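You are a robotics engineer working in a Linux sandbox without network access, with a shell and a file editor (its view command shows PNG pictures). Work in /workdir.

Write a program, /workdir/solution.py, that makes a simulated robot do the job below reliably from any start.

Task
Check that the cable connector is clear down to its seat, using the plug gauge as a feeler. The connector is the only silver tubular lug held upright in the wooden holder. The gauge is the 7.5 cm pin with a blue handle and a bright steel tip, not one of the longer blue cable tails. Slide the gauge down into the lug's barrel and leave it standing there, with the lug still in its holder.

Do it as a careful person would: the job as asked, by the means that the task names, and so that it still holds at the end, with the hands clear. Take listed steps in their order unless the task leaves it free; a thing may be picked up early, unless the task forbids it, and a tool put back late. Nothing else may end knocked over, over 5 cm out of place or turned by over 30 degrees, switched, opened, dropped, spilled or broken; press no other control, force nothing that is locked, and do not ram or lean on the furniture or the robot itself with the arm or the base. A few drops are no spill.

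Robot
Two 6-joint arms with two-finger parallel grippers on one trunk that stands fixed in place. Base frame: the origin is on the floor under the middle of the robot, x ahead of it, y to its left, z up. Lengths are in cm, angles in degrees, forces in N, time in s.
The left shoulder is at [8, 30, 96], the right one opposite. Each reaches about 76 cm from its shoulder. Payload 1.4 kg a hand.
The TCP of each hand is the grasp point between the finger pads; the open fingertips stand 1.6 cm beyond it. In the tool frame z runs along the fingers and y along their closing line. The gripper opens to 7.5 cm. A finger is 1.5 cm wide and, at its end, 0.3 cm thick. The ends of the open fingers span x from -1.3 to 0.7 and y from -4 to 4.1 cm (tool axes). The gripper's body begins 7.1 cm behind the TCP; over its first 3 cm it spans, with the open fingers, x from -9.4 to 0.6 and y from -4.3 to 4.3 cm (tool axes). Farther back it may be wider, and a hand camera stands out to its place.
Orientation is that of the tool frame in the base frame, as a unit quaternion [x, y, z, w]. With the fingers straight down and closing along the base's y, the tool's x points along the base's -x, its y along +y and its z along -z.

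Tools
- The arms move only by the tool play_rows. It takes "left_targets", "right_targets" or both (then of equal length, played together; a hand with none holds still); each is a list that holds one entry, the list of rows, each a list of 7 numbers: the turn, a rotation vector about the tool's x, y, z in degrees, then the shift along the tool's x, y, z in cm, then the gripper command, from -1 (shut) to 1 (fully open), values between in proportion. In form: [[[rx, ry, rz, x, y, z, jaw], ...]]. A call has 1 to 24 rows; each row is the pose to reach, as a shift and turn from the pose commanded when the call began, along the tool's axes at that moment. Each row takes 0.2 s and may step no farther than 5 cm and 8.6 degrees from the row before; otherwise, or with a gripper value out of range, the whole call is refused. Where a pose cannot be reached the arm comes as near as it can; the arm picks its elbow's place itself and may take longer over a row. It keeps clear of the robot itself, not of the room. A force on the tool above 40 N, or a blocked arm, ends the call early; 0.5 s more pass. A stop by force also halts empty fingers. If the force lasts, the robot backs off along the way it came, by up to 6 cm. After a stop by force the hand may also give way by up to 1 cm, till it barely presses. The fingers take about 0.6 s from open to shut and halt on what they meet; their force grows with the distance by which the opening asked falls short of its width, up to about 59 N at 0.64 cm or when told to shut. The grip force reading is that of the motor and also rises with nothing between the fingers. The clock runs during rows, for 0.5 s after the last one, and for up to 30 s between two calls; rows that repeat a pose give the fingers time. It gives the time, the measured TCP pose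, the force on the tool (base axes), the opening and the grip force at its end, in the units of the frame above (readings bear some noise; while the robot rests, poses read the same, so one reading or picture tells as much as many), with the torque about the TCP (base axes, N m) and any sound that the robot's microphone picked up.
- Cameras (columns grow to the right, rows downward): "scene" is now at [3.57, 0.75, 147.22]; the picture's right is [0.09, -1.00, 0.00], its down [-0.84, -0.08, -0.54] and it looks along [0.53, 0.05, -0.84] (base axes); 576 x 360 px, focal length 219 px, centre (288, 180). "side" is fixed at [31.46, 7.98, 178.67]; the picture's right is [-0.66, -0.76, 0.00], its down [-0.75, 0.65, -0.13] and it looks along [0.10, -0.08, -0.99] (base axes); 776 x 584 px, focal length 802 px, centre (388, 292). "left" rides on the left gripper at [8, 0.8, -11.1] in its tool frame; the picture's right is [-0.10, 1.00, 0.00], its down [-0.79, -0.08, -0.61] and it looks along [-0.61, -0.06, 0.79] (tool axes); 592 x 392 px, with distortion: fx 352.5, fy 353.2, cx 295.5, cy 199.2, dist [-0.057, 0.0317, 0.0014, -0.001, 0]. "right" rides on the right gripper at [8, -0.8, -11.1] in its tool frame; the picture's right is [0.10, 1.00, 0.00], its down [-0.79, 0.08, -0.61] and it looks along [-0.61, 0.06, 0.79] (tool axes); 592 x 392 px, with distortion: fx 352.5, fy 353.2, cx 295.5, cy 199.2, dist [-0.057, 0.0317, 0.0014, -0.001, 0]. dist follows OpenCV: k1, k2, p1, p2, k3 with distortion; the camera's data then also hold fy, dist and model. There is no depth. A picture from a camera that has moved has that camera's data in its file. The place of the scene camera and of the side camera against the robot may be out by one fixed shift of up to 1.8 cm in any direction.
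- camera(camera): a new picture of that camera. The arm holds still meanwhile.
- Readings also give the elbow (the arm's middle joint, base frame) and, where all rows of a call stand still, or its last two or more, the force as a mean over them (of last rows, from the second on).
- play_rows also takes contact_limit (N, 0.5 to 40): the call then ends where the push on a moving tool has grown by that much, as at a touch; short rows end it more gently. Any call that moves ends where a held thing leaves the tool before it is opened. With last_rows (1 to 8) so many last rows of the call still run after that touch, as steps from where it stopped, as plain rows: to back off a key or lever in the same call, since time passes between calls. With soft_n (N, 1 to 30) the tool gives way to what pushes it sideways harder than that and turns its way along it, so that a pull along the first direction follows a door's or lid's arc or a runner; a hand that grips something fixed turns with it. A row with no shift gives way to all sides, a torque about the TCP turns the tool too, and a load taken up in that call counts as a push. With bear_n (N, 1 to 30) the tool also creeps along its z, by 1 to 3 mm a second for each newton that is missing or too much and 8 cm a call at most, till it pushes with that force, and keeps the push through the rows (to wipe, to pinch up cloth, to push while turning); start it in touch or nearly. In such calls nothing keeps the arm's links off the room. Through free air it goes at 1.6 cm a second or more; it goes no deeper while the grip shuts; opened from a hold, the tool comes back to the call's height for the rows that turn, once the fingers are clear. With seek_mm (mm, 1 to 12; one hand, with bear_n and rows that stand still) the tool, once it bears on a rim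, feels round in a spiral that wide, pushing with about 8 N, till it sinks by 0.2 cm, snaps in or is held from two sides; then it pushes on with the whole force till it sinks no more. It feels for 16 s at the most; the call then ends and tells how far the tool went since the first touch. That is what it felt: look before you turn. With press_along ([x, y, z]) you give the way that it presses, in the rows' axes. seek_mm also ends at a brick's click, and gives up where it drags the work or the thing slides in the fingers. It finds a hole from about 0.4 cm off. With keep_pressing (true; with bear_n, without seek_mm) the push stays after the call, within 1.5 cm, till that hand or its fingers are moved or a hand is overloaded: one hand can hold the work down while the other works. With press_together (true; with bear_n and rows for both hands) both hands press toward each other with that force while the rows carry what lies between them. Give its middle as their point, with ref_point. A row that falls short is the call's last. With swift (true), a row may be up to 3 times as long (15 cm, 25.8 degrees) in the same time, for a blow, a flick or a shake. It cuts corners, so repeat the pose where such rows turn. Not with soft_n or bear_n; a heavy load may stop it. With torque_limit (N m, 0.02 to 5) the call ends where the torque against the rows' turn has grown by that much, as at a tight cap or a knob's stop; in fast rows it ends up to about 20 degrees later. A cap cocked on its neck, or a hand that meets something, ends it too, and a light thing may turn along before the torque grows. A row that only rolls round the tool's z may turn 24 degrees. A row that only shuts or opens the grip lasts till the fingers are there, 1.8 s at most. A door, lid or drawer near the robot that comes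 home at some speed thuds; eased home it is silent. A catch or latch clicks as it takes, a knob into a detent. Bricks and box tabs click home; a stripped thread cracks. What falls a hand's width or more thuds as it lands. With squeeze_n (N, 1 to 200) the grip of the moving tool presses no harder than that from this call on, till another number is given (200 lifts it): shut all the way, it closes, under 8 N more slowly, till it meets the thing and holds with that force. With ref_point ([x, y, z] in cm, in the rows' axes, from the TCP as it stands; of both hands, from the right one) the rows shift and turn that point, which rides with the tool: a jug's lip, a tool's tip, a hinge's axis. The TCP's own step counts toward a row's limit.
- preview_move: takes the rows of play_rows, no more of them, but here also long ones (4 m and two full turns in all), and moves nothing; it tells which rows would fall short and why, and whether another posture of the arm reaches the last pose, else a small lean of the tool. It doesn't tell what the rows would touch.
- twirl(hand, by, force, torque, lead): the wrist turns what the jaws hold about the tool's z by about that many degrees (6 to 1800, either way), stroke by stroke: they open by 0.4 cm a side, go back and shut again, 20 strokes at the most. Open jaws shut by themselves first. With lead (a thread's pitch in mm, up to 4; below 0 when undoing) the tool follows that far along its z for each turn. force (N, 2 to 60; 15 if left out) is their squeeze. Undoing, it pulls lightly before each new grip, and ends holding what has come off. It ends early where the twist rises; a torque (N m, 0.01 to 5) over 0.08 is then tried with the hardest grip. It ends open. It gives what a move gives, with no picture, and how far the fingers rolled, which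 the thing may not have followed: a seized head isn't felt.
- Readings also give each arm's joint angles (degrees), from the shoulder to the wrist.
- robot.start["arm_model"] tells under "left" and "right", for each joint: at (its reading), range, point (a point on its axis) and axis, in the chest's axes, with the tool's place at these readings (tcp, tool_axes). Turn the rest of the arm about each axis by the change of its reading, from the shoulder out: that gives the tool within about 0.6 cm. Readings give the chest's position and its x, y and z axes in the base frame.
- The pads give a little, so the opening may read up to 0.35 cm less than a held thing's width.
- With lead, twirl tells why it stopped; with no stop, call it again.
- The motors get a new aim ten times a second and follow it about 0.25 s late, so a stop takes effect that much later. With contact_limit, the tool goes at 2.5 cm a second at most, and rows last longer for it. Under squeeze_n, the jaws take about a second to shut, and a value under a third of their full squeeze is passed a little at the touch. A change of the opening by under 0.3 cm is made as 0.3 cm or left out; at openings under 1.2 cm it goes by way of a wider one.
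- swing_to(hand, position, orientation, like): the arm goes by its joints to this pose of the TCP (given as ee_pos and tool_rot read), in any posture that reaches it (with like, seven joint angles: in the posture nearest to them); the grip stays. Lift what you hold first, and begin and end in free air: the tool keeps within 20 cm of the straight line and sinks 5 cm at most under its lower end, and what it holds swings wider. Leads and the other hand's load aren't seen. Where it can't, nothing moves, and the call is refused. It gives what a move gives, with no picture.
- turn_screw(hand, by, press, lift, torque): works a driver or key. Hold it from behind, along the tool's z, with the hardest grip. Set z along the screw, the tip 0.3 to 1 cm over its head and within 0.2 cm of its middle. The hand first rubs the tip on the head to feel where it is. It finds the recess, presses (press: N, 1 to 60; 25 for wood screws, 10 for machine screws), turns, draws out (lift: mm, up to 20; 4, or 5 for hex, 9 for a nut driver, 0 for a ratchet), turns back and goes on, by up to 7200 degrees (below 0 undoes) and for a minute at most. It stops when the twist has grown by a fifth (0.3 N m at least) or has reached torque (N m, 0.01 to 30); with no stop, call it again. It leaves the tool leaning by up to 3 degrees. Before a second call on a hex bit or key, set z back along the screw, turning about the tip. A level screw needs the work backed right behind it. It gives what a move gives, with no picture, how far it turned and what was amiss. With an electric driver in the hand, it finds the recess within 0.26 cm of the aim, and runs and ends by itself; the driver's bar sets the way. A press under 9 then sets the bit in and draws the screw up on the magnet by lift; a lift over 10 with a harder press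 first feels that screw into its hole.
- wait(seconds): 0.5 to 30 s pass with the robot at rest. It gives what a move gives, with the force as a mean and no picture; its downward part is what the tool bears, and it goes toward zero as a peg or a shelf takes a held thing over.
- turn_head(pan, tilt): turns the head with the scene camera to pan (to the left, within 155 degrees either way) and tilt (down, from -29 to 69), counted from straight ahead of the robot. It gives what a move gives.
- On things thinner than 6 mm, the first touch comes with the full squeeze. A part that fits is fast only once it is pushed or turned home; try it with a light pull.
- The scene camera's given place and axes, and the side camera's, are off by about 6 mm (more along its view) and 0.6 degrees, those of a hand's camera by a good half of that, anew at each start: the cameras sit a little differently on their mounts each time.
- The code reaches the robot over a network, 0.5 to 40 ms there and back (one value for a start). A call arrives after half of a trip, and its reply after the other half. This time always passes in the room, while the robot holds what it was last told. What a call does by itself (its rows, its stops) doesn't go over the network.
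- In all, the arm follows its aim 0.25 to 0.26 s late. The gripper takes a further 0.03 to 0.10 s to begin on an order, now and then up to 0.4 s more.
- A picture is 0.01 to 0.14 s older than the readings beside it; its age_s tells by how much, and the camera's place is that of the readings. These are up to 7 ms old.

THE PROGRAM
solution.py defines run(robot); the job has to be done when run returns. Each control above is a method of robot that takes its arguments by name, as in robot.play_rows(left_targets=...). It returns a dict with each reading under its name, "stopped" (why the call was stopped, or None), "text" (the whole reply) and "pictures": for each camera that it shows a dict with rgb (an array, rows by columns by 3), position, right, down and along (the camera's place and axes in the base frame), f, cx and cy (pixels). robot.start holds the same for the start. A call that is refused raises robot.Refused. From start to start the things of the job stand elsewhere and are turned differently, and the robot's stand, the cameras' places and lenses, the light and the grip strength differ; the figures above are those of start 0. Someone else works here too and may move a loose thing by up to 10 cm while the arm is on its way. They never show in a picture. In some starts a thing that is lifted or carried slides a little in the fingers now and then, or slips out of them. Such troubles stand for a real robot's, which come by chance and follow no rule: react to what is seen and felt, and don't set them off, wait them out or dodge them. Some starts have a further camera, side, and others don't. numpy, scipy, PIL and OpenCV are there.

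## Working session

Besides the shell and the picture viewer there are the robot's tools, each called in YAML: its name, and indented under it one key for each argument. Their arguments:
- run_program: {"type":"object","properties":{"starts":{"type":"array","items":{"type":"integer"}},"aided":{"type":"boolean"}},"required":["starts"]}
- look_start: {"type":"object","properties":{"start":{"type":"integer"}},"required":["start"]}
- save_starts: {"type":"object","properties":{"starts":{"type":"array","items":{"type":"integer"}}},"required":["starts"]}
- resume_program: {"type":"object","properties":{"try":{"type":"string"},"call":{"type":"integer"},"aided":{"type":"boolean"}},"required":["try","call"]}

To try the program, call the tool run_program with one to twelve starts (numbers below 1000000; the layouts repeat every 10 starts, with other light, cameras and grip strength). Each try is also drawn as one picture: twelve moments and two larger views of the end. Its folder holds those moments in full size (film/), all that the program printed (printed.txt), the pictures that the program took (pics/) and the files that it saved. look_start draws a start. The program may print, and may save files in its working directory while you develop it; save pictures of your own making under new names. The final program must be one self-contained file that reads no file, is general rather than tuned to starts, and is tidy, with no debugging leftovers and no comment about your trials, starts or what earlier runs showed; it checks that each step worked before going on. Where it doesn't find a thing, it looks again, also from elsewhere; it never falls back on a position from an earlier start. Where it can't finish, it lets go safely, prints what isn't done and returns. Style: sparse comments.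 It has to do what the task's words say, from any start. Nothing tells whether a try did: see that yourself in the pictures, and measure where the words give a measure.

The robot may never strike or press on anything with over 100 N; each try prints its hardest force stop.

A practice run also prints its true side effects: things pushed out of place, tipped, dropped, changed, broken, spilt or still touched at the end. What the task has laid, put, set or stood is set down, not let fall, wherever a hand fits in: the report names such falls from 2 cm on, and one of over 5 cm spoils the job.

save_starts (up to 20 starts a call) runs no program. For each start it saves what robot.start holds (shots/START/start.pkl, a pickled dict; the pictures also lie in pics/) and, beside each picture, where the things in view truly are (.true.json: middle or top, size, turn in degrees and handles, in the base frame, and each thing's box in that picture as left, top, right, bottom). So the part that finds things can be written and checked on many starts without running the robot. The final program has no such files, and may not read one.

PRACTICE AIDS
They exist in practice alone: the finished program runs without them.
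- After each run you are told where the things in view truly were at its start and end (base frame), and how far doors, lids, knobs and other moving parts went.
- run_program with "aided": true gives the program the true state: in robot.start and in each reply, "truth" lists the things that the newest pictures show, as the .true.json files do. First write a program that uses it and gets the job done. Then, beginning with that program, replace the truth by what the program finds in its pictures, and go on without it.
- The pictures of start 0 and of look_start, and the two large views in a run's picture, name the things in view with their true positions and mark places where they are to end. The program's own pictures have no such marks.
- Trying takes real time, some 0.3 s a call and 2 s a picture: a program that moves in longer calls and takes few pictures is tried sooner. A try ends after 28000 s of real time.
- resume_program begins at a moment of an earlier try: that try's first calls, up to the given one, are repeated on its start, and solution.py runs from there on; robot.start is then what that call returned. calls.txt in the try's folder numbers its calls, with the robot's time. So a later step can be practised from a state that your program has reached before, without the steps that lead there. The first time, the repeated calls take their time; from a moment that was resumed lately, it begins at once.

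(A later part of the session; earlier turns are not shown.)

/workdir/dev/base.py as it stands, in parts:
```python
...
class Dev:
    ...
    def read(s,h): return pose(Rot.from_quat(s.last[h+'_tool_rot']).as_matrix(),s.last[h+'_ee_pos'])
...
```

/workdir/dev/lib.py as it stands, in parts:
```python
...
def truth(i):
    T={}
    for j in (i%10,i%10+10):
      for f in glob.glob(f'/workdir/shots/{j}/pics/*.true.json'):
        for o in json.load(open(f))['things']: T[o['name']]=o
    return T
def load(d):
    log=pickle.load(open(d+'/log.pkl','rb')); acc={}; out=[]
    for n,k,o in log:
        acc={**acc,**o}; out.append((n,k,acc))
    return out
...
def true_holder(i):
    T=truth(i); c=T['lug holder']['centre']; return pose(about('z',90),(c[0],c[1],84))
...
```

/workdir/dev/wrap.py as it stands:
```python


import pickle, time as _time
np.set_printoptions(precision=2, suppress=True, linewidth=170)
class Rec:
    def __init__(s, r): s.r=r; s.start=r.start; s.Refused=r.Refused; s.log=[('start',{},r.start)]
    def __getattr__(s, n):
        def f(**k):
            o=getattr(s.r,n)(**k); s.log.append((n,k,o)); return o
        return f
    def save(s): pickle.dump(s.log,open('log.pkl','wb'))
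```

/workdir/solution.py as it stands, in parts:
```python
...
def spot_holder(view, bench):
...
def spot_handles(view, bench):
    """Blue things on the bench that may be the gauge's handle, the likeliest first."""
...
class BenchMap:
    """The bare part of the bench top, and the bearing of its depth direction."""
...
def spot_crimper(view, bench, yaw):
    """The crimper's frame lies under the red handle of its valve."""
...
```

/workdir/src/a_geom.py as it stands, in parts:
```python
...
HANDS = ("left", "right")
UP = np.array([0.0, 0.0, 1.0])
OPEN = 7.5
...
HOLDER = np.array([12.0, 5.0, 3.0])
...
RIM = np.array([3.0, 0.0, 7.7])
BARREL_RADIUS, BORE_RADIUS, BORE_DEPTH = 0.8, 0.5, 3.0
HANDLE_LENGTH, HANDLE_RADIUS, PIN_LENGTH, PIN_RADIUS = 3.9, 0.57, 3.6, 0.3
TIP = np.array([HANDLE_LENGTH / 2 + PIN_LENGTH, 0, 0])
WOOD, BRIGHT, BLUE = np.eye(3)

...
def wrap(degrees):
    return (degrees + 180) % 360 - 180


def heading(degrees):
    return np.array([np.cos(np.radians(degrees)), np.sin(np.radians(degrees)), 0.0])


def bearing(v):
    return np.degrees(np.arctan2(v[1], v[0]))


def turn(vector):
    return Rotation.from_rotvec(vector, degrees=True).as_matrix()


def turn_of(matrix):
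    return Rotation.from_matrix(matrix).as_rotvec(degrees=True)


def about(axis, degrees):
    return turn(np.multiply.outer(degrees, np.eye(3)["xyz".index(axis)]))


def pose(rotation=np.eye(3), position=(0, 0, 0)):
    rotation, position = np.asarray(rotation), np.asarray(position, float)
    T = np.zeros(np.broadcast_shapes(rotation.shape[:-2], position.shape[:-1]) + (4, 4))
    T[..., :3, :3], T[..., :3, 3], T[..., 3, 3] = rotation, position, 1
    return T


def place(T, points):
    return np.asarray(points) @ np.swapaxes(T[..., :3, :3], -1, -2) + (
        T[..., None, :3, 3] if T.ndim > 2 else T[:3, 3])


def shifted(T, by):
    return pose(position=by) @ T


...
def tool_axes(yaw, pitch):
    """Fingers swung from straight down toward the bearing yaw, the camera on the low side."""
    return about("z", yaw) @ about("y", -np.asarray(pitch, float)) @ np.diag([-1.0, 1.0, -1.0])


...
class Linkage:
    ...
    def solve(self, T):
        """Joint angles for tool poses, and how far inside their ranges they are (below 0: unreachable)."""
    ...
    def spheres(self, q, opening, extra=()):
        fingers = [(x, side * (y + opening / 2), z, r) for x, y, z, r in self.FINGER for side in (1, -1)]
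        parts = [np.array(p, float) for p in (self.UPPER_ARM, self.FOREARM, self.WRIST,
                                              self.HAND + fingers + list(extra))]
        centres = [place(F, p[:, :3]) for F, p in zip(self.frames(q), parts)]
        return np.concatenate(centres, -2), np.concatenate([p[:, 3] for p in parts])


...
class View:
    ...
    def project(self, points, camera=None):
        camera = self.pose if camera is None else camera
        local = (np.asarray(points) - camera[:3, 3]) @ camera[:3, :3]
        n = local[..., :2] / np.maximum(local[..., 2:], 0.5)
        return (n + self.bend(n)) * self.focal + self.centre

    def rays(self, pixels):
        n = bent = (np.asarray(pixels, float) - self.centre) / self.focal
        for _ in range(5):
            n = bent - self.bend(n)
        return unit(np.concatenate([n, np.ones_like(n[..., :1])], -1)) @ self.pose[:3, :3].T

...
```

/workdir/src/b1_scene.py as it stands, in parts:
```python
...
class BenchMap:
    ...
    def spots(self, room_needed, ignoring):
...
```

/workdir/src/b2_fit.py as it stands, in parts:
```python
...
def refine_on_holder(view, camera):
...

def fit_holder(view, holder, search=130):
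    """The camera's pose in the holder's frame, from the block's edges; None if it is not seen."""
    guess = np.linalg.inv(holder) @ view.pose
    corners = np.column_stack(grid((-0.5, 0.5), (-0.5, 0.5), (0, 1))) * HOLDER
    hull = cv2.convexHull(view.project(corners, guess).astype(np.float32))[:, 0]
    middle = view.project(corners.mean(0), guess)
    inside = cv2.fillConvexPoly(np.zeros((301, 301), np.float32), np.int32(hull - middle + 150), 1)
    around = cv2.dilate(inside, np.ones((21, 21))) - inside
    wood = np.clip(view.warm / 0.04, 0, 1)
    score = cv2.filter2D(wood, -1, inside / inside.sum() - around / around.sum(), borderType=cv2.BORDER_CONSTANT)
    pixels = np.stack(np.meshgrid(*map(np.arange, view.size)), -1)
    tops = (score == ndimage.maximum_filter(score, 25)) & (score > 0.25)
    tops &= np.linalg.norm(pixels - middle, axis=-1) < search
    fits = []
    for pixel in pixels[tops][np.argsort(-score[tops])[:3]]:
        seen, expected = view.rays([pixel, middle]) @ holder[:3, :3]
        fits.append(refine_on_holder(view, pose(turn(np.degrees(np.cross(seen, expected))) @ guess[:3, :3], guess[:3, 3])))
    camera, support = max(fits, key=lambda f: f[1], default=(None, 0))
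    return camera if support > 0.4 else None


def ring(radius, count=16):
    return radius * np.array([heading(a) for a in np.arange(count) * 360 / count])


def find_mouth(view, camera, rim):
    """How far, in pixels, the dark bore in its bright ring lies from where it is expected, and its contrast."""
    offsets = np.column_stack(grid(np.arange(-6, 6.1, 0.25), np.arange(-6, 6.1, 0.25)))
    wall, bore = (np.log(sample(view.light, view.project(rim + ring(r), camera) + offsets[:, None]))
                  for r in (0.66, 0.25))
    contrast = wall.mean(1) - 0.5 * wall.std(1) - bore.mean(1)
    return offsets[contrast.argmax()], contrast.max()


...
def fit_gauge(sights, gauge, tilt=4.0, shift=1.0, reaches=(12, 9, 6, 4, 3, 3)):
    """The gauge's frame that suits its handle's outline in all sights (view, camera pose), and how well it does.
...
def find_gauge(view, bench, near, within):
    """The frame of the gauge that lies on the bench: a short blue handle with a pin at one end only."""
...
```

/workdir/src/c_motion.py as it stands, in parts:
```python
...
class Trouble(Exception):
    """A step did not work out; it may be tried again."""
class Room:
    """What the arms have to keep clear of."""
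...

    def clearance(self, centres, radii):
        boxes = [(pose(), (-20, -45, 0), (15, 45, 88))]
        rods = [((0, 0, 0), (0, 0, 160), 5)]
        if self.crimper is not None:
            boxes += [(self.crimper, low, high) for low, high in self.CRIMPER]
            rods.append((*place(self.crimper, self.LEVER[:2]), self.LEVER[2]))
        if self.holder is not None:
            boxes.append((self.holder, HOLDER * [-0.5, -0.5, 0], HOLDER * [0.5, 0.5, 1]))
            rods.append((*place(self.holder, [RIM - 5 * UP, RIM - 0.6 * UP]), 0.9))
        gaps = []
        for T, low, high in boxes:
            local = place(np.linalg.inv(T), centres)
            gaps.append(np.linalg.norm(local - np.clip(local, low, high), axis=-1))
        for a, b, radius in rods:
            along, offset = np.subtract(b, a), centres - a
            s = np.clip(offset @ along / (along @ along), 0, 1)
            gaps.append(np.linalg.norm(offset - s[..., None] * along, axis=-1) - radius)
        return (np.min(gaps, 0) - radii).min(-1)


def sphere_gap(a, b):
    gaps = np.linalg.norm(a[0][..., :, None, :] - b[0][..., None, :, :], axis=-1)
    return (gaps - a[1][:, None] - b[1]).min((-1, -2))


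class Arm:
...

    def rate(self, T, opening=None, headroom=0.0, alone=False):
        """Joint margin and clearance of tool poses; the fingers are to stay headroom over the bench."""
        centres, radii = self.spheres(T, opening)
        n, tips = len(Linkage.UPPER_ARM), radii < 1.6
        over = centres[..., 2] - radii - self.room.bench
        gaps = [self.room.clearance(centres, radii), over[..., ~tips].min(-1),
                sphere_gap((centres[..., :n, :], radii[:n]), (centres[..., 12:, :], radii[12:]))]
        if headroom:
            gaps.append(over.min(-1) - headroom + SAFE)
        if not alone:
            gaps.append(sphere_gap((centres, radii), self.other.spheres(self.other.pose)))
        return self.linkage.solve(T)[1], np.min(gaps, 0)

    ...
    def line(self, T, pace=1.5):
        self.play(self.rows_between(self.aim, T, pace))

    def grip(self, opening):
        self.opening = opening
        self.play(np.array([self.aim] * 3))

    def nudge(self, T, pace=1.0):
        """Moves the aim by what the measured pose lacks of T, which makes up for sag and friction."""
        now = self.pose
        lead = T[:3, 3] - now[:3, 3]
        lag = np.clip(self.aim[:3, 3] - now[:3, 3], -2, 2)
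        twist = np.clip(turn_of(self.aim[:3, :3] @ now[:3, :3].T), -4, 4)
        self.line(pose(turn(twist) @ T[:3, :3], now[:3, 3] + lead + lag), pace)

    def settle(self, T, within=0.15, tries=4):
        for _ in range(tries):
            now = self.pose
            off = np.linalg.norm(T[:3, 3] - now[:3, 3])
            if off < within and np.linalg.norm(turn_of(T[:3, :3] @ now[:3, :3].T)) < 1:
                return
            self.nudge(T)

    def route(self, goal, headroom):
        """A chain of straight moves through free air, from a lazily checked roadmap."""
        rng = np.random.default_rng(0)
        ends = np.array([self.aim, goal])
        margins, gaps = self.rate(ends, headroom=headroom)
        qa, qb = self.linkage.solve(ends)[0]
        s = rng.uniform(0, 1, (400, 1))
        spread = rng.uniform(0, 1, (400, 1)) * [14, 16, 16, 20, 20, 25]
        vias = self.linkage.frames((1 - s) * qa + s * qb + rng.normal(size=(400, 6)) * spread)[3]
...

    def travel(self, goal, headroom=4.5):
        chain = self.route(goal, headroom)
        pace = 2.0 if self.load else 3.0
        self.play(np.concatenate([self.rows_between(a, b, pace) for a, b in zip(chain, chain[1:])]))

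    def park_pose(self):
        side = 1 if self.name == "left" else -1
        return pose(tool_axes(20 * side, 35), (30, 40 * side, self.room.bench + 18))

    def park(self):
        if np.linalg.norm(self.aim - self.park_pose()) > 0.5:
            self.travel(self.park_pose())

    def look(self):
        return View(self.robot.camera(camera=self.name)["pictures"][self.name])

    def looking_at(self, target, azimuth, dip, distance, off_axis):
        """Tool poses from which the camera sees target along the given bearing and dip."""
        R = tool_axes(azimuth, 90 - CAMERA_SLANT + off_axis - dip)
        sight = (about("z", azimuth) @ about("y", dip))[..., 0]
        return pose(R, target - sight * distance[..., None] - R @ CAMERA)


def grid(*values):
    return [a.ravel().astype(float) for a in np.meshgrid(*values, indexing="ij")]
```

```bash
cd /workdir && python - <<'E'
s=open('/workdir/src/b2_fit.py').read()
a=s.index("def fit_holder"); b=s.index("def ring")
s=s[:a]+'''def matches(view, likeness, outline, middle, search, rim):
    """Where the middle of a shape may be, so that it is filled and a rim around it is not; the best first."""
    hull = cv2.convexHull(np.float32(outline))[:, 0]
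    inside = cv2.fillConvexPoly(np.zeros((301, 301), np.float32), np.int32(np.round(hull - middle) + 150), 1)
    around = cv2.dilate(inside, np.ones((2 * rim + 1,) * 2)) - inside
    score = cv2.filter2D(np.clip(likeness, 0, 1), -1, inside / max(inside.sum(), 1) - around / max(around.sum(), 1),
                         borderType=cv2.BORDER_CONSTANT)
    pixels = np.stack(np.meshgrid(*map(np.arange, view.size)), -1)
    tops = (score == ndimage.maximum_filter(score, 25)) & (score > 0.25)
    tops &= np.linalg.norm(pixels - middle, axis=-1) < search
    return pixels[tops][np.argsort(-score[tops])[:3]]


def fit_holder(view, holder, search=130):
    """The camera's pose in the holder's frame, from the block's edges; None if it is not seen."""
    guess = np.linalg.inv(holder) @ view.pose
    corners = np.column_stack(grid((-0.5, 0.5), (-0.5, 0.5), (0, 1))) * HOLDER
    middle = view.project(corners.mean(0), guess)
    fits = []
    for pixel in matches(view, view.warm / 0.04, view.project(corners, guess), middle, search, 10):
        seen, expected = view.rays([pixel, middle]) @ holder[:3, :3]
        camera = pose(turn(np.degrees(np.cross(seen, expected))) @ guess[:3, :3], guess[:3, 3])
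        fits.append(refine_on_holder(view, camera))
    camera, support = max(fits, key=lambda f: f[1], default=(None, 0))
    return camera if support > 0.4 else None


'''+s[b:]
s=s.replace('''    """How far, in pixels, the dark bore in its bright ring lies from where it is expected, and its contrast."""''','''    """The pixel of a dark bore in a bright ring near the point rim, and its contrast."""''')
s=s.replace("return offsets[contrast.argmax()], contrast.max()","return view.project(rim, camera) + offsets[contrast.argmax()], contrast.max()")
s+='''

def triangulate(sights, pixels, near):
    A, b = 1e-4 * np.eye(3), 1e-4 * near
    for (view, camera), pixel in zip(sights, pixels):
        ray = camera[:3, :3] @ view.pose[:3, :3].T @ view.rays(pixel)
        across = np.eye(3) - np.outer(ray, ray)
        A, b = A + across, b + across @ camera[:3, 3]
    return np.linalg.solve(A, b)


def track_gauge(sights, guess, search=50):
    """The frame of a gauge that is expected near guess and may be partly hidden; None if it is not seen."""
    ends = np.concatenate([ring(HANDLE_RADIUS) + s * HANDLE_LENGTH * UP for s in (-0.5, 0.5)])
    outline, middle, pixels = place(guess, ends[:, ::-1]), guess[:3, 3], []
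    for view, camera in sights:
        found = matches(view, view.blue / 0.12, view.project(outline, camera), view.project(middle, camera), search, 5)
        if not len(found):
            return None
        pixels.append(found[0])
    gauge, support = fit_gauge(sights, pose(guess[:3, :3], triangulate(sights, pixels, middle)))
    print('   track support',support)
    return gauge if support.min() > 0.35 else None
'''
open('/workdir/src/b2_fit.py','w').write(s)

s=open('/workdir/src/c_motion.py').read()
s=s.replace('''    def rate(self, T, opening=None, headroom=0.0, alone=False):
        """Joint margin and clearance of tool poses; the fingers are to stay headroom over the bench."""''','''    def rate(self, T, opening=None, headroom=0.0, alone=False, at_lug=False):
        """Joint margin and clearance of tool poses; the fingers are to stay headroom over the bench."""''')
s=s.replace("gaps = [self.room.clearance(centres, radii), over","gaps = [self.room.clearance(centres, radii, not at_lug), over")
s=s.replace("def clearance(self, centres, radii):","def clearance(self, centres, radii, with_lug):")
s=s.replace("""            rods.append((*place(self.holder, [RIM - 5 * UP""","""        if self.holder is not None and with_lug:
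            rods.append((*place(self.holder, [RIM - 5 * UP""")
s=s.replace('''    def route(self''','''    def sink(self, farthest, step=0.35):
        """Goes down in small steps till the tool stalls on something; tells whether it did."""
        goal, short = self.pose, 0
        bottom = goal[2, 3] - farthest
        while short < 2 and self.pose[2, 3] > bottom:
            before = self.pose[:3, 3]
            drift = (goal[:3, 3] - before) * [0.6, 0.6, 0]
            self.line(shifted(self.aim, np.clip(drift, -0.15, 0.15) * (not short) - step * UP))
            short = short + 1 if before[2] - self.pose[2, 3] < 0.4 * step else 0
            print('   sink',self.pose[:3,3],self.aim[:3,3]-self.pose[:3,3],self.readings[self.name+'_force'])
        return short == 2

    def route(self''')
open('/workdir/src/c_motion.py','w').write(s)
E
cat > src/d_plan.py <<'E'


# ---------------------------------------------------------------- planning

def comfort(margin, gap):
    """One figure for how well a pose suits an arm; below 1 it is not used."""
    return np.minimum(np.minimum(margin / 3, gap / 1.8), 3)


def grasps(flips, pitches, rolls):
    """Tool poses in the gauge's frame, and how awkward they are."""
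    flip, pitch, roll = grid(flips, pitches, rolls)
    R = about("x", roll) @ tool_axes(180 - flip, pitch)
    return pose(R, GRIP_ON_GAUGE - R @ GRIP_ON_TOOL), np.abs(roll) / 8 + np.abs(pitch - pitches[0]) / 12


def final_grasps():
    """The tip toward the camera and a little ahead, so that a nearly level hand holds the gauge upright."""
    return grasps([0], (-16, -13, -19), (0, -4, 4, -8, 8))


def any_grasps():
    return grasps((0, 180), (10, -20, -10, 0, 20, 30, 40), (0, -5, 5, -10, 10))


def at_bench(arm, tools):
    """Comfort of tool poses that take or leave the gauge, with the way down to them."""
    poses = np.array([shifted(tools, height * UP) for height in (0, HOVER + 1)])
    return comfort(*arm.rate(poses, PICK_OPENING, alone=True)).min(0)


def best_grasp(arm, gauge, options):
    tools, awkward = options
    ease = at_bench(arm, gauge @ tools)
    k = np.argmax(np.where(ease < 1, ease - 10, ease - awkward))
    return tools[k], ease[k]


def plan_set_down(arm, grasp, inserter, spots, rooms, near):
    """A pose of the lying gauge and the arm's grasp there, such that the inserter can take it well."""
    index, yaw = grid(np.arange(len(spots)), np.arange(0, 360, 15))
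    index = index.astype(int)
    gauges = pose(about("z", yaw), spots[index] + HANDLE_RADIUS * UP - about("z", yaw)[..., 0] * PIN_LENGTH / 2)
    tools, awkward = final_grasps()
    tools, awkward = tools[[0, 3, 4]], awkward[[0, 3, 4]]
    reachable = inserter.linkage.solve(gauges[:, None] @ tools)[1].max(1) > 3
    gauges, index = gauges[reachable], index[reachable]
    rolls = np.array([0, -10, 10, -20, 20])
    leaving = pose(about("x", rolls)) @ grasp
    taking = (at_bench(inserter, gauges[:, None] @ tools) - awkward / 3).max(1)
    giving = at_bench(arm, gauges[:, None] @ leaving) - np.abs(rolls) / 30
    ease = np.minimum(taking, giving.max(1))
    score = ease + taking / 3 + np.minimum(rooms[index], 8) / 3 - np.linalg.norm(spots[index] - near, axis=-1) / 40
    if not np.any(ease > 0.8):
        return None
    k = np.argmax(score - 10 * (ease <= 0.8))
    print('   set down',gauges[k,:3,3],bearing(gauges[k,:3,0]),taking[k],giving[k],rooms[index[k]],len(gauges))
    return gauges[k], leaving[giving[k].argmax()]


def upright(rim, facing, height):
    """The gauge's frame with its tip height over the rim; a hand that holds it points along facing."""
    return pose(about("z", facing + 180) @ about("y", 90), rim + np.multiply.outer(height + TIP[0], UP))


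def plan_insertion(arm, grasp):
    """The best bearing for the hand at the lug, two poses from which the other hand watches, and their comfort."""
    rim, watcher = place(arm.room.holder, RIM), arm.other
    facings = np.arange(-130, 131, 10.0)
    tools = upright(rim, facings[:, None], np.array([APPROACH, 0, -BORE_DEPTH])) @ grasp
    ease = comfort(*arm.rate(tools, RELEASE_OPENING, alone=True, at_lug=True)).min(1)
    azimuth, dip, distance = grid(np.arange(-120, 121, 10), (24, 31, 38), (23, 26, 30))
    posts = watcher.looking_at(rim, azimuth, dip, distance, 6)
    margin, gap = watcher.rate(posts, OPEN, headroom=5, alone=True)
    usable = comfort(margin, gap) > 1
    azimuth, dip, distance, posts, margin, gap = (a[usable] for a in (azimuth, dip, distance, posts, margin, gap))
    centres, radii = watcher.spheres(posts, OPEN)
    apart = np.abs(azimuth[:, None] - azimuth)
    best = (-np.inf, None, None)
    for k in np.flatnonzero((ease > 0.8) & usable.any()):
        between = sphere_gap((centres[:, None], radii), arm.spheres(tools[k], RELEASE_OPENING)).min(1)
        fit = comfort(margin, np.minimum(gap, between))
        aside = np.abs(wrap(azimuth - facings[k] - bearing(-grasp[:3, 2][::-1] * [1, -1, 1]) * 0))
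        merit = np.minimum(fit, 2) - (distance - 23) / 12 - np.abs(dip - 28) / 25 - 10 * ((fit < 1) | (aside < 70))
        pairs = (merit[:, None] + merit) / 2 + np.minimum(apart, 70) / 25 - 10 * (apart < 35)
        i, j = np.unravel_index(pairs.argmax(), pairs.shape)
        score = 2 * min(ease[k], 2) + ease[k] / 3 + pairs[i, j]
        if pairs[i, j] > 0 and score > best[0]:
            best = (score, facings[k], posts[[i, j]])
            note=(facings[k],ease[k],azimuth[[i,j]],dip[[i,j]],distance[[i,j]],fit[[i,j]])
    print('   insertion',arm.name,round(best[0],2),*(note if best[1] is not None else ()))
    return best
E
sed -i 's/ - bearing(-grasp\[:3, 2\]\[::-1\] \* \[1, -1, 1\]) \* 0))/))/' src/d_plan.py
python - <<'E'
s=open('/workdir/src/a_geom.py').read()
s=s.replace("WOOD, BRIGHT","""GRIP_ON_GAUGE, GRIP_ON_TOOL = np.array([0.3, 0, 0]), np.array([0, 0, 1.1])
PICK_OPENING, RELEASE_OPENING = 3.0, 4.0
HOVER, APPROACH = 3.0, 3.0
WOOD, BRIGHT""")
open('/workdir/src/a_geom.py','w').write(s)
E
cat > dev/t5.py <<'E'
exec(open('/workdir/dev/lib.py').read())
import time
for i in range(10):
    s=pickle.load(open(f'/workdir/shots/{i}/start.pkl','rb')); T=truth(i); room=Room()
    arms={h:Arm(None,h,s,room) for h in HANDS}; arms['left'].other,arms['right'].other=arms['right'],arms['left']
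    room.holder=true_holder(i); room.crimper=pose(position=(*T['lug crimper release valve']['centre'][:2],84))
    g=T['plug gauge']; G=pose(about('z',g['yaw']),np.array(g['centre'])-1.8*heading(g['yaw']))
    print('layout',i); t=time.time()
    for a in arms.values(): plan_insertion(a,final_grasps()[0][0])
    print('  direct',[round(best_grasp(a,G,final_grasps())[1],1) for a in arms.values()],'any',[round(best_grasp(a,G,any_grasps())[1],1) for a in arms.values()],round(time.time()-t,2))
E
python dev/t5.py
```

```text
layout 0Traceback (most recent call last):
  File "/workdir/dev/t5.py", line 9, in <module>
    for a in arms.values(): plan_insertion(a,final_grasps()[0][0])
                            ~~~~~~~~~~~~~~^^^^^^^^^^^^^^^^^^^^^^^^
  File "/workdir/src/d_plan.py", line 70, in plan_insertion
    tools = upright(rim, facings[:, None], np.array([APPROACH, 0, -BORE_DEPTH])) @ grasp
            ~~~~~~~^^^^^^^^^^^^^^^^^^^^^^^^^^^^^^^^^^^^^^^^^^^^^^^^^^^^^^^^^^^^^
  File "/workdir/src/d_plan.py", line 63, in upright
    return pose(about("z", facing + 180) @ about("y", 90), rim + np.multiply.outer(height + TIP[0], UP))
                ~~~~~^^^^^^^^^^^^^^^^^^^
  File "/workdir/src/a_geom.py", line 54, in about
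    return turn(np.multiply.outer(degrees, np.eye(3)["xyz".index(axis)]))
  File "/workdir/src/a_geom.py", line 46, in turn
    return Rotation.from_rotvec(vector, degrees=True).as_matrix()
           ~~~~~~~~~~~~~~~~~~~~^^^^^^^^^^^^^^^^^^^^^^
  File "scipy/spatial/transform/_rotation.pyx", line 1280, in scipy.spatial.transform._rotation.Rotation.from_rotvec
ValueError: Expected `rot_vec` to have shape (3,) or (N, 3), got (27, 1, 3)
```

```bash
cd /workdir && python - <<'E'
s=open('/workdir/src/a_geom.py').read()
s=s.replace("return Rotation.from_rotvec(vector, degrees=True).as_matrix()","return Rotation.from_rotvec(np.reshape(vector, (-1, 3)), degrees=True).as_matrix().reshape(np.shape(vector) + (3,))")
open('/workdir/src/a_geom.py','w').write(s)
E
python dev/t5.py
```

```text
layout 0
   insertion left 8.41 -100.0 1.8321514480773733 [10. 80.] [24. 24.] [26. 30.] [1.93 1.89]
   insertion right 7.18 40.0 1.647650682213768 [-80. -30.] [24. 24.] [26. 30.] [2.48 1.82]
  direct [np.float64(-2.2), np.float64(-4.1)] any [np.float64(2.8), np.float64(1.7)] 0.58
layout 1
   insertion left 8.19 -100.0 1.8321514480773733 [ 0. 70.] [31. 24.] [30. 30.] [2.24 1.68]
   insertion right 8.41 40.0 1.832151448077397 [-100.  -30.] [24. 24.] [23. 30.] [1.76 1.82]
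  direct [np.float64(0.7), np.float64(-3.1)] any [np.float64(2.5), np.float64(-2.0)] 0.65
layout 2
   insertion left 8.18 -80.0 1.832151448077389 [ 0. 70.] [24. 31.] [30. 23.] [2.03 1.08]
   insertion right 8.52 50.0 1.8321514480774048 [-90. -20.] [24. 24.] [23. 30.] [1.97 1.82]
  direct [np.float64(-4.0), np.float64(-2.0)] any [np.float64(1.1), np.float64(-2.0)] 0.62
layout 3
   insertion left 8.52 -60.0 1.832151448077389 [10. 80.] [24. 24.] [30. 23.] [1.82 1.97]
   insertion right -inf
  direct [np.float64(-5.4), np.float64(-2.0)] any [np.float64(2.7), np.float64(2.5)] 0.27
layout 4
   insertion left 7.61 -40.0 1.832151448077397 [30. 80.] [24. 24.] [30. 26.] [1.82 2.3 ]
   insertion right 7.37 70.0 1.832151448077389 [-70. -20.] [24. 24.] [30. 30.] [1.68 2.93]
  direct [np.float64(-2.0), np.float64(-5.2)] any [np.float64(1.6), np.float64(2.2)] 0.32
layout 5
   insertion left 6.36 -70.0 0.9156681688781398 [10. 80.] [24. 24.] [30. 26.] [2.44 2.69]
   insertion right -inf
  direct [np.float64(-1.1), np.float64(-0.5)] any [np.float64(2.6), np.float64(2.8)] 0.07
layout 6
   insertion left 7.46 -40.0 1.6602445443399723 [30. 90.] [24. 24.] [30. 23.] [1.82 1.45]
   insertion right 8.23 70.0 1.8321514480774048 [-80. -10.] [24. 24.] [30. 30.] [1.79 2.37]
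  direct [np.float64(-4.1), np.float64(1.5)] any [np.float64(2.7), np.float64(2.5)] 0.42
layout 7
   insertion left 6.69 -70.0 1.0561622616348618 [10. 80.] [24. 24.] [30. 26.] [2.44 2.76]
   insertion right -inf
  direct [np.float64(-17.0), np.float64(-2.0)] any [np.float64(2.8), np.float64(-2.0)] 0.11
layout 8
   insertion left 8.24 -100.0 1.832151448077397 [ 0. 70.] [31. 38.] [30. 23.] [2.24 1.44]
   insertion right 8.62 50.0 1.832151448077389 [-100.  -30.] [24. 24.] [23. 30.] [2.03 2.44]
  direct [np.float64(2.0), np.float64(-2.0)] any [np.float64(2.8), np.float64(-2.0)] 0.67
layout 9
   insertion left 7.84 -70.0 1.832151448077389 [ 0. 60.] [24. 24.] [30. 30.] [1.82 2.31]
   insertion right 5.9 50.0 1.4558269896027125 [-60. -20.] [24. 24.] [30. 30.] [1.46 1.82]
  direct [np.float64(-3.4), np.float64(-3.2)] any [np.float64(1.6), np.float64(-2.0)] 0.17
```

```bash
cd /workdir && cat > dev/t6.py <<'E'
exec(open('/workdir/dev/lib.py').read())
for i in (5,7):
    s=pickle.load(open(f'/workdir/shots/{i}/start.pkl','rb')); T=truth(i); room=Room()
    arms={h:Arm(None,h,s,room) for h in HANDS}; arms['left'].other,arms['right'].other=arms['right'],arms['left']
    room.holder=true_holder(i); room.crimper=pose(position=(*T['lug crimper release valve']['centre'][:2],84))
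    print(i,room.holder[:3,3],room.crimper[:3,3])
    for a,fs in ((arms['left'],(-100,-90,-80,-70,-60,-50,-40)),(arms['right'],(30,40,50,60,70,80))):
      for f in fs:
        tools=upright(place(room.holder,RIM),f,np.array([3.,0,-3]))@final_grasps()[0][0]
        c,r=a.spheres(tools,4.0); cl=room.clearance(c[:,:,None],r[:,None],False)
        print(a.name,f,a.linkage.solve(tools)[1],cl.min(1),cl.argmin(1),a.rate(tools,4,alone=True,at_lug=True)[1],a.linkage.solve(tools)[0][1])
E
python dev/t6.py
```

```text
5 [ 53.4 -16.   84. ] [59.4 -6.5 84. ]
left -100 [-6.   -6.    2.47] [ 2.13  1.86 -0.25] [38 38 34] [ 2.13  1.86 -0.25] [-28.65  73.19 -76.26  44.95 -65.61  39.23]
left -90 [11.79 14.93 17.21] [2.27 2.4  0.47] [38 38 34] [2.27 2.4  0.47] [-29.81  53.   -34.39  11.37 -56.52  25.69]
left -80 [19.93 22.23 23.98] [2.02 2.95 1.43] [39 38 34] [2.02 2.95 1.43] [-31.54  45.88 -19.79  -2.7  -46.02  17.28]
left -70 [24.77 26.8  28.34] [1.65 3.18 2.49] [39 39 34] [1.65 3.18 2.49] [-33.81  41.26 -10.66 -11.04 -34.59  11.4 ]
left -60 [27.82 29.72 31.17] [1.3  2.92 3.23] [39 39 32] [1.3  2.92 3.23] [-36.56  38.22  -4.83 -16.04 -22.48   6.82]
left -50 [29.46 31.3  32.71] [0.99 2.69 3.91] [39 39 32] [0.99 2.69 3.3 ] [-39.66  36.53  -1.66 -18.62  -9.93   2.88]
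left -40 [29.81 31.64 33.05] [0.75 2.52 4.41] [39 39 30] [0.75 2.52 3.3 ] [-42.93  36.16  -0.98 -19.16   2.82  -0.81]
right 30 [48.6  48.24 45.22] [0.61 2.43 4.81] [38 38 16] [0.61 2.43 3.3 ] [ 15.1   10.26  36.76 -30.49  14.31  -4.2 ]
right 40 [47.15 49.04 48.13] [0.52 2.36 4.88] [38 38 39] [0.52 2.36 3.3 ] [ 10.95  12.16  33.85 -27.85  27.82  -8.7 ]
right 50 [44.74 46.63 47.47] [0.53 2.37 4.69] [38 38 39] [0.53 2.37 3.3 ] [  7.46  15.12  29.03 -22.89  40.53 -14.19]
right 60 [35.85 35.85 35.85] [0.65 2.45 4.4 ] [38 38 39] [0.65 2.45 3.3 ] [  4.77  19.03  22.09 -14.42  52.15 -21.66]
right 70 [25.69 25.69 25.69] [0.85 2.44 4.01] [38 39 39] [0.85 2.44 3.3 ] [  2.9   24.12  12.17   0.1   62.31 -33.13]
right 80 [17.8 17.8 17.8] [1.12 2.01 3.5 ] [38 39 39] [1.12 2.01 3.3 ] [  1.81  31.94  -3.62  26.16  70.2  -52.81]
7 [ 52.9 -11.   84. ] [59.4 -1.5 84. ]
left -100 [ 1.54  7.67 11.23] [1.71 1.79 0.1 ] [38 38 34] [1.71 1.79 0.1 ] [-24.29  58.46 -48.89  39.72 -68.67  47.27]
left -90 [18.47 21.05 23.02] [2.23 2.47 0.91] [38 38 34] [2.23 2.47 0.91] [-25.29  45.66 -22.13  10.33 -60.35  30.25]
left -80 [25.64 27.74 29.36] [2.19 3.02 1.89] [39 38 34] [2.19 3.02 1.89] [-26.91  39.18  -8.76  -4.9  -50.23  20.15]
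left -70 [30.23 32.13 33.61] [1.9  3.37 2.97] [39 39 34] [1.9  3.37 2.97] [-29.13  34.71   0.04 -13.98 -38.98  13.41]
left -60 [33.29 35.1  36.51] [1.63 3.16 3.71] [39 39 32] [1.63 3.16 3.3 ] [-31.92  31.56   5.96 -19.52 -26.9    8.36]
left -50 [35.1  36.87 38.25] [1.39 2.98 4.4 ] [39 39 32] [1.39 2.98 3.3 ] [-35.16  29.61   9.51 -22.6  -14.25   4.18]
left -40 [35.77 37.53 38.9 ] [1.19 2.84 4.84] [39 39 30] [1.19 2.84 3.3 ] [-38.66  28.87  10.83 -23.7   -1.29   0.37]
right 30 [47.25 49.1  48.08] [1.08 2.75 5.06] [38 38 16] [1.08 2.75 3.3 ] [ 23.    12.57  33.97 -30.43   6.73  -1.94]
right 40 [46.31 48.16 49.63] [0.99 2.69 5.06] [38 38 39] [0.99 2.69 3.3 ] [ 18.79  13.79  32.08 -28.77  20.35  -6.11]
right 50 [44.39 46.24 47.72] [0.97 2.68 4.86] [38 38 39] [0.97 2.68 3.3 ] [ 15.05  16.15  28.25 -25.12  33.41 -10.9 ]
right 60 [41.45 42.42 42.42] [1.02 2.71 4.57] [38 38 39] [1.02 2.71 3.3 ] [ 12.01  19.52  22.42 -18.75  45.58 -17.01]
right 70 [31.43 31.43 31.43] [1.15 2.54 4.17] [38 39 39] [1.15 2.54 3.3 ] [  9.75  23.9   14.15  -8.03  56.57 -25.75]
right 80 [22.1 22.1 22.1] [1.33 2.1  3.66] [38 39 39] [1.33 2.1  3.3 ] [  8.26  29.94   1.9   10.62  65.9  -39.87]
```

```bash
cd /workdir && python - <<'E'
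s=open('/workdir/src/d_plan.py').read()
s=s.replace('''def upright(rim, facing, height):
    """The gauge's frame with its tip height over the rim; a hand that holds it points along facing."""
    return pose(about("z", facing + 180) @ about("y", 90), rim + np.multiply.outer(height + TIP[0], UP))
''','''def upright(rim, facing, height, short=0.0):
    """The gauge's frame with its tip height over the rim, or short of that; the hand points along facing."""
    R = about("z", facing + 180) @ about("y", 90)
    return pose(R, rim + np.multiply.outer(height + TIP[0], UP) + np.asarray(short)[..., None] * R[..., 2])
''')
s=s.replace('''    tools = upright(rim, facings[:, None], np.array([APPROACH, 0, -BORE_DEPTH])) @ grasp
    ease = comfort(*arm.rate(tools, RELEASE_OPENING, alone=True, at_lug=True)).min(1)
''','''    tools = upright(rim, facings[:, None], *np.transpose([STAGING, (1.2, 0), (-BORE_DEPTH, 0)])) @ grasp
    ease = comfort(*arm.rate(tools, 2.0, alone=True, at_lug=True)).min(1)
''')
open('/workdir/src/d_plan.py','w').write(s)
s=open('/workdir/src/a_geom.py').read()
s=s.replace("HOVER, APPROACH = 3.0, 3.0","HOVER = 3.0\nSTAGING = (2.0, 4.0)")
open('/workdir/src/a_geom.py','w').write(s)
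E
python dev/t5.py | grep -v direct
cat > src/e_job.py <<'E'


# ---------------------------------------------------------------- the job

class Job:
    def __init__(self, robot):
        self.robot, self.room = robot, Room()
        readings = dict(robot.start)
        self.arms = left, right = [Arm(robot, name, readings, self.room) for name in HANDS]
        left.other, right.other = right, left
        self.bench_map, self.handles, self.scene_shift = None, [], np.zeros(3)
        self.grasp = None

    def begin(self):
        for arm in self.arms:
            arm.line(pose(tool_axes(0, 10), arm.pose[:3, 3] + [-5, 0, 6]), 2)
            arm.line(arm.park_pose(), 3)

    def overview(self):
        """Finds the things roughly with the head camera."""
        for arm in self.arms:
            arm.park()
        for pan, tilt in ((0, 55), (22, 50), (-22, 50), (0, 42)):
            self.robot.turn_head(pan=pan, tilt=tilt)
            view = View(self.robot.camera(camera="scene")["pictures"]["scene"])
            view.pose = shifted(view.pose, self.scene_shift)
            holder, self.handles = spot_holder(view, self.room.bench), spot_handles(view, self.room.bench)
            if holder is not None and self.handles:
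                self.bench_map = BenchMap(view, self.room.bench)
                self.room.crimper = spot_crimper(view, self.room.bench, self.bench_map.yaw)
                self.room.holder = holder
                return
        raise Trouble("the holder or the gauge is not in view")

    def close_looks(self, target, dip_wanted):
        """Pictures of target from the hand cameras, the most convenient first."""
        options = []
        for arm in self.arms:
            outward = bearing(target - arm.linkage.base)
            azimuth, dip, distance = grid(outward + np.arange(-45, 46, 15), (28, 36, 45, 55), (24, 27, 30))
            tools = arm.looking_at(target, azimuth, dip, distance, 14)
            ease = comfort(*arm.rate(tools, OPEN, headroom=7, alone=True))
            score = np.minimum(ease, 2) - np.abs(dip - dip_wanted) / 12 - distance / 8 - np.abs(azimuth - outward) / 60
            for _ in range(2):
                k = np.argmax(score - 100 * (ease < 1))
                if ease[k] >= 1:
                    options.append((score[k], arm, tools[k]))
                ease[np.abs(azimuth - azimuth[k]) < 25] = 0
        for _, arm, tool in sorted(options, key=lambda o: -o[0]):
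            arm.other.park()
            arm.travel(tool, opening=OPEN)
            yield arm, arm.look()

    def survey_holder(self):
        """Finds the lug on its holder, and what the head camera's places are out by."""
        rough = self.room.holder
        for arm, view in self.close_looks(rough[:3, 3] + 3 * UP, 42):
            camera = fit_holder(view, rough)
            if camera is None:
                continue
            cameras = [camera, pose(about("z", 180)) @ camera]
            contrasts = [find_mouth(view, c, RIM)[1] for c in cameras]
            print('   mouths',contrasts)
            if max(contrasts) < max(0.45, min(contrasts) + 0.25):
                continue
            end = np.argmax(contrasts)
            axes = rough[:3, :3] @ about("z", 180 * end)
            tcp = place(cameras[end] @ np.linalg.inv(view.pose), arm.pose[:3, 3])
            middle = arm.pose[:3, 3] - axes @ tcp
            print('   holder',middle,'rough',rough[:3,3])
            if abs(middle[2] - self.room.bench) < 1.5:
                middle[2] = self.room.bench
            self.room.bench, self.room.holder = middle[2], pose(axes, middle)
            shift = middle - rough[:3, 3]
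            if np.linalg.norm(shift) < 4.5:
                self.scene_shift = self.scene_shift + shift * [1, 1, 0]
                self.handles = [handle + shift for handle in self.handles]
                self.bench_map.cells += shift
                if self.room.crimper is not None:
                    self.room.crimper = shifted(self.room.crimper, shift)
            return
        raise Trouble("no upright lug is seen on the holder")

    def locate_gauge(self, places):
        for rough in places:
            for _, view in self.close_looks(rough, 55):
                gauge = find_gauge(view, self.room.bench, rough, 12)
                if gauge is not None:
                    middle = gauge[:3, 3] * [1, 1, 0] + (self.room.bench + HANDLE_RADIUS) * UP
                    return pose(gauge[:3, :3], (middle + rough) / 2 if np.linalg.norm(middle - rough) < 3.5 else middle)
        raise Trouble("the gauge is not found")

    def pick(self, arm, gauge, options):
        """Takes the gauge by its handle; if it lies otherwise than thought, returns how instead."""
        grasp, _ = best_grasp(arm, gauge, options)
        arm.other.park()
        arm.travel(shifted(gauge @ grasp, HOVER * UP), headroom=2.5, opening=PICK_OPENING)
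        for _ in range(4):
            gauge = find_gauge(arm.look(), self.room.bench, gauge[:3, 3], 6)
            if gauge is None:
                raise Trouble("the gauge is not under the hand")
            print('   hover sees',gauge[:3,3],bearing(gauge[:3,0]),'tool',arm.pose[:3,3])
            height = np.clip(gauge[2, 3] - HANDLE_RADIUS, self.room.bench - 1, self.room.bench + 1)
            gauge[2, 3] = self.room.bench + HANDLE_RADIUS
            off = np.linalg.inv(gauge @ grasp) @ arm.pose
            if at_bench(arm, gauge @ grasp) < 0.4 or np.linalg.norm(turn_of(off[:3, :3])) > 25:
                return gauge
            tool = gauge @ grasp
            if np.linalg.norm((tool - arm.pose)[:2, 3]) < 0.6 and np.linalg.norm(turn_of(off[:3, :3])) < 4:
                break
            arm.settle(shifted(tool, (HOVER - 0.5) * UP), 0.3, 2)
        arm.nudge(shifted(tool, (height - self.room.bench + 1.3) * UP))
        arm.settle(pose(tool[:3, :3], (*tool[:2, 3], arm.pose[2, 3])), 0.2, 2)
        if not arm.sink(3):
            raise Trouble("the fingers did not come down on the bench")
        arm.look()
        arm.grip(1.8)
        arm.grip(0)
        print('   width',arm.width)
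        arm.look()
        arm.load = [(*place(np.linalg.inv(grasp), [s, 0, 0]), 0.7) for s in (-1.4, 2, 3.5, 5)]
        self.grasp = grasp
        arm.line(shifted(pose(arm.aim[:3, :3], arm.pose[:3, 3]), (HOVER + 1) * UP), 1)
        self.check_hold(arm)

    def check_hold(self, arm):
        view = arm.look()
        held = track_gauge([(view, np.linalg.inv(arm.pose) @ view.pose)], np.linalg.inv(self.grasp))
        print('   held',arm.width,None if held is None else (self.grasp@held)[:3,3],None if held is None else turn_of((self.grasp@held)[:3,:3]))
        if not 0.7 < arm.width < 1.4:
            raise Trouble("the gauge is not in the fingers")

    def set_down(self, arm, inserter):
        here = (arm.pose @ np.linalg.inv(self.grasp))[:3, 3]
        plan = plan_set_down(arm, self.grasp, inserter, *self.bench_map.spots(3.5, here), here)
        if plan is None:
            raise Trouble("there is no good place to lay the gauge down")
        gauge, grasp = plan
        arm.travel(shifted(gauge @ grasp, HOVER * UP), headroom=2.5)
        arm.nudge(shifted(gauge @ grasp, 1.5 * UP))
        arm.sink(3.5)
        self.let_go(arm, PICK_OPENING, UP)
        return gauge

    def let_go(self, arm, opening, way):
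        arm.grip(opening)
        arm.load, self.grasp = [], None
        arm.line(shifted(pose(arm.aim[:3, :3], arm.pose[:3, 3]), (HOVER + 1) * way), 1)

    def take_gauge(self, inserter):
        """Gets the gauge into the hand that is to insert it, laying it down another way round if need be."""
        gauge = self.locate_gauge(self.handles[:3])
        for _ in range(6):
            print('  gauge',gauge[:3,3],bearing(gauge[:3,0]),best_grasp(inserter, gauge, final_grasps())[1])
            if best_grasp(inserter, gauge, final_grasps())[1] > 1:
                gauge = self.pick(inserter, gauge, final_grasps())
                if gauge is None:
                    return
                continue
            arm = max(self.arms, key=lambda a: min(best_grasp(a, gauge, any_grasps())[1], 1.6) + 0.3 * (a is inserter))
            if best_grasp(arm, gauge, any_grasps())[1] < 1:
                raise Trouble("the gauge lies where no hand can take it")
            gauge = self.pick(arm, gauge, any_grasps())
            if gauge is None:
                gauge = self.set_down(arm, inserter)
        raise Trouble("the gauge could not be taken the right way round")

    def watch(self, watcher, posts):
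        """Pictures of the holder from both posts, with the camera's poses in the holder's frame."""
        sights = []
        for post in sorted(posts, key=lambda p: np.linalg.norm(p - watcher.aim)):
            if np.linalg.norm(post - watcher.aim) > 0.1:
                watcher.travel(post, opening=OPEN)
            view = watcher.look()
            camera = fit_holder(view, self.room.holder, 70)
            if camera is None:
                raise Trouble("the holder is not where it was")
            sights.append((view, camera))
        return sights

    def insert(self, arm):
        _, facing, posts = plan_insertion(arm, self.grasp)
        if facing is None:
            raise Trouble("there is no room for the hand at the lug")
        holder, watcher = self.room.holder, arm.other
        arm.travel(upright(place(holder, RIM), facing, *STAGING) @ self.grasp, headroom=3)
        self.check_hold(arm)
        facing -= bearing(holder[:3, 0])
        sights = self.watch(watcher, posts)
        mouths = [find_mouth(view, camera, RIM) for view, camera in sights]
        rim = triangulate(sights, [pixel for pixel, _ in mouths], RIM)
        print('   rim',rim,[c for _,c in mouths])
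        gauge = np.linalg.inv(holder) @ arm.pose @ np.linalg.inv(self.grasp)
        for height, short in ((1.5, 2), (1.2, 0), (0.9, 0), (0.7, 0), (0.5, 0), (-0.5, 0), (-1.5, 0), (None, None)):
            gauge = track_gauge(sights, gauge)
            if gauge is None:
                raise Trouble("the gauge is not seen at the lug")
            print('   tip',place(gauge,TIP)-rim,'lean',np.degrees(gauge[:2,0]),'tool',arm.pose[:3,3])
            if height is None:
                break
            if height < 0 and np.linalg.norm((place(gauge,TIP)-rim)[:2])>0.15: break
            before = arm.pose
            tip, lean = place(gauge, TIP), np.degrees(np.cross(gauge[:3, 0], -UP))
            move = rim + height * UP - short * heading(facing) - tip
            pivot = place(before @ np.linalg.inv(self.grasp), TIP)
            goal = pose(turn(holder[:3, :3] @ lean), pivot + holder[:3, :3] @ move) @ shifted(before, -pivot)
            arm.settle(goal, 0.1, 3)
            print('      left',arm.pose[:3,3]-goal[:3,3],turn_of(arm.pose[:3,:3]@goal[:3,:3].T))
            gauge = np.linalg.inv(holder) @ arm.pose @ np.linalg.inv(before) @ holder @ gauge
            sights = self.watch(watcher, posts)
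            if 0<height<0.8: arm.look()
        if height is None:
            arm.sink(2.5)
            gauge = track_gauge(self.watch(watcher, posts), shifted(gauge, -1.5 * UP))
            print('   seated',place(gauge,TIP)-rim,'lean',np.degrees(gauge[:2,0]))
            self.let_go(arm, RELEASE_OPENING, -1.3 * heading(bearing(arm.pose[:3, 2])))
            gauge = track_gauge(self.watch(watcher, posts), gauge)
            print('   left standing',place(gauge,TIP)-rim,'lean',np.degrees(gauge[:2,0]))

    def attempt(self):
        self.overview()
        self.survey_holder()
        nominal = final_grasps()[0][0]
        inserter = max(self.arms, key=lambda arm: plan_insertion(arm, nominal)[0] + 1.0 * (arm.name == 'left'))
        self.take_gauge(inserter)
        self.insert(inserter)
E
python - <<'E'
s=open('/workdir/src/c_motion.py').read()
s=s.replace('''    def travel(self, goal, headroom=4.5):
        chain = self.route(goal, headroom)
''','''    def travel(self, goal, headroom=4.5, opening=None):
        wanted = self.opening if opening is None else opening
        self.opening = max(self.opening, wanted)
        chain = self.route(goal, headroom)
        self.opening = wanted
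''')
open('/workdir/src/c_motion.py','w').write(s)
E
cat > dev/e4.py <<'E'
def run(robot):
    robot=Rec(robot)
    try:
        job=Job(robot); job.begin(); job.attempt()
    except Trouble as t: print('TROUBLE',t)
    finally: robot.save()
E
cat src/*.py dev/wrap.py dev/e4.py > solution.py
```

```text
layout 0
   insertion left 8.35 -90.0 1.832151448077389 [-10.  60.] [24. 24.] [30. 26.] [2.23 1.7 ]
   insertion right 7.92 50.0 1.8321514480773813 [-80. -20.] [24. 24.] [26. 30.] [3.   1.64]
layout 1
   insertion left 8.17 -80.0 1.832151448077397 [ 0. 70.] [24. 24.] [30. 30.] [2.36 1.68]
   insertion right 8.5 50.0 1.832151448077397 [-100.  -30.] [24. 24.] [23. 30.] [1.76 2.36]
layout 2
   insertion left 8.18 -80.0 1.832151448077389 [ 0. 70.] [24. 31.] [30. 23.] [2.14 1.08]
   insertion right 8.61 60.0 1.8284604871963894 [-90. -20.] [24. 24.] [23. 30.] [2.63 2.36]
layout 3
   insertion left 8.44 -60.0 1.832151448077389 [10. 80.] [24. 24.] [30. 23.] [1.64 2.15]
   insertion right -inf
layout 4
   insertion left 7.92 -50.0 1.832151448077397 [20. 80.] [24. 24.] [30. 26.] [1.64 2.3 ]
   insertion right 7.37 70.0 1.832151448077389 [-70. -20.] [24. 24.] [30. 30.] [1.68 2.96]
layout 5
   insertion left 7.31 -70.0 1.3213281264435321 [10. 80.] [24. 24.] [30. 26.] [2.36 2.69]
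   insertion right 5.88 80.0 0.9089949372405154 [-70. -10.] [24. 24.] [26. 30.] [1.88 2.53]
layout 6
   insertion left 8.44 -50.0 1.832151448077397 [20. 90.] [24. 24.] [30. 23.] [1.64 2.15]
   insertion right 8.23 70.0 1.8321514480774048 [-80. -10.] [24. 24.] [30. 30.] [1.79 2.36]
layout 7
   insertion left 7.67 -80.0 1.4772335445524432 [ 0. 70.] [24. 24.] [30. 26.] [2.36 2.72]
   insertion right 6.55 80.0 0.9466330362012391 [-70.   0.] [24. 24.] [23. 30.] [1.99 2.19]
layout 8
   insertion left 8.28 -100.0 1.832151448077397 [ 0. 70.] [31. 38.] [30. 23.] [2.45 1.52]
   insertion right 8.62 50.0 1.832151448077389 [-100.  -30.] [24. 24.] [23. 30.] [2.03 2.36]
layout 9
   insertion left 8.15 -80.0 1.832151448077389 [-10.  60.] [24. 24.] [30. 30.] [1.64 2.31]
   insertion right 6.68 50.0 1.8321514480773733 [-60. -20.] [24. 24.] [30. 30.] [1.46 1.64]
```

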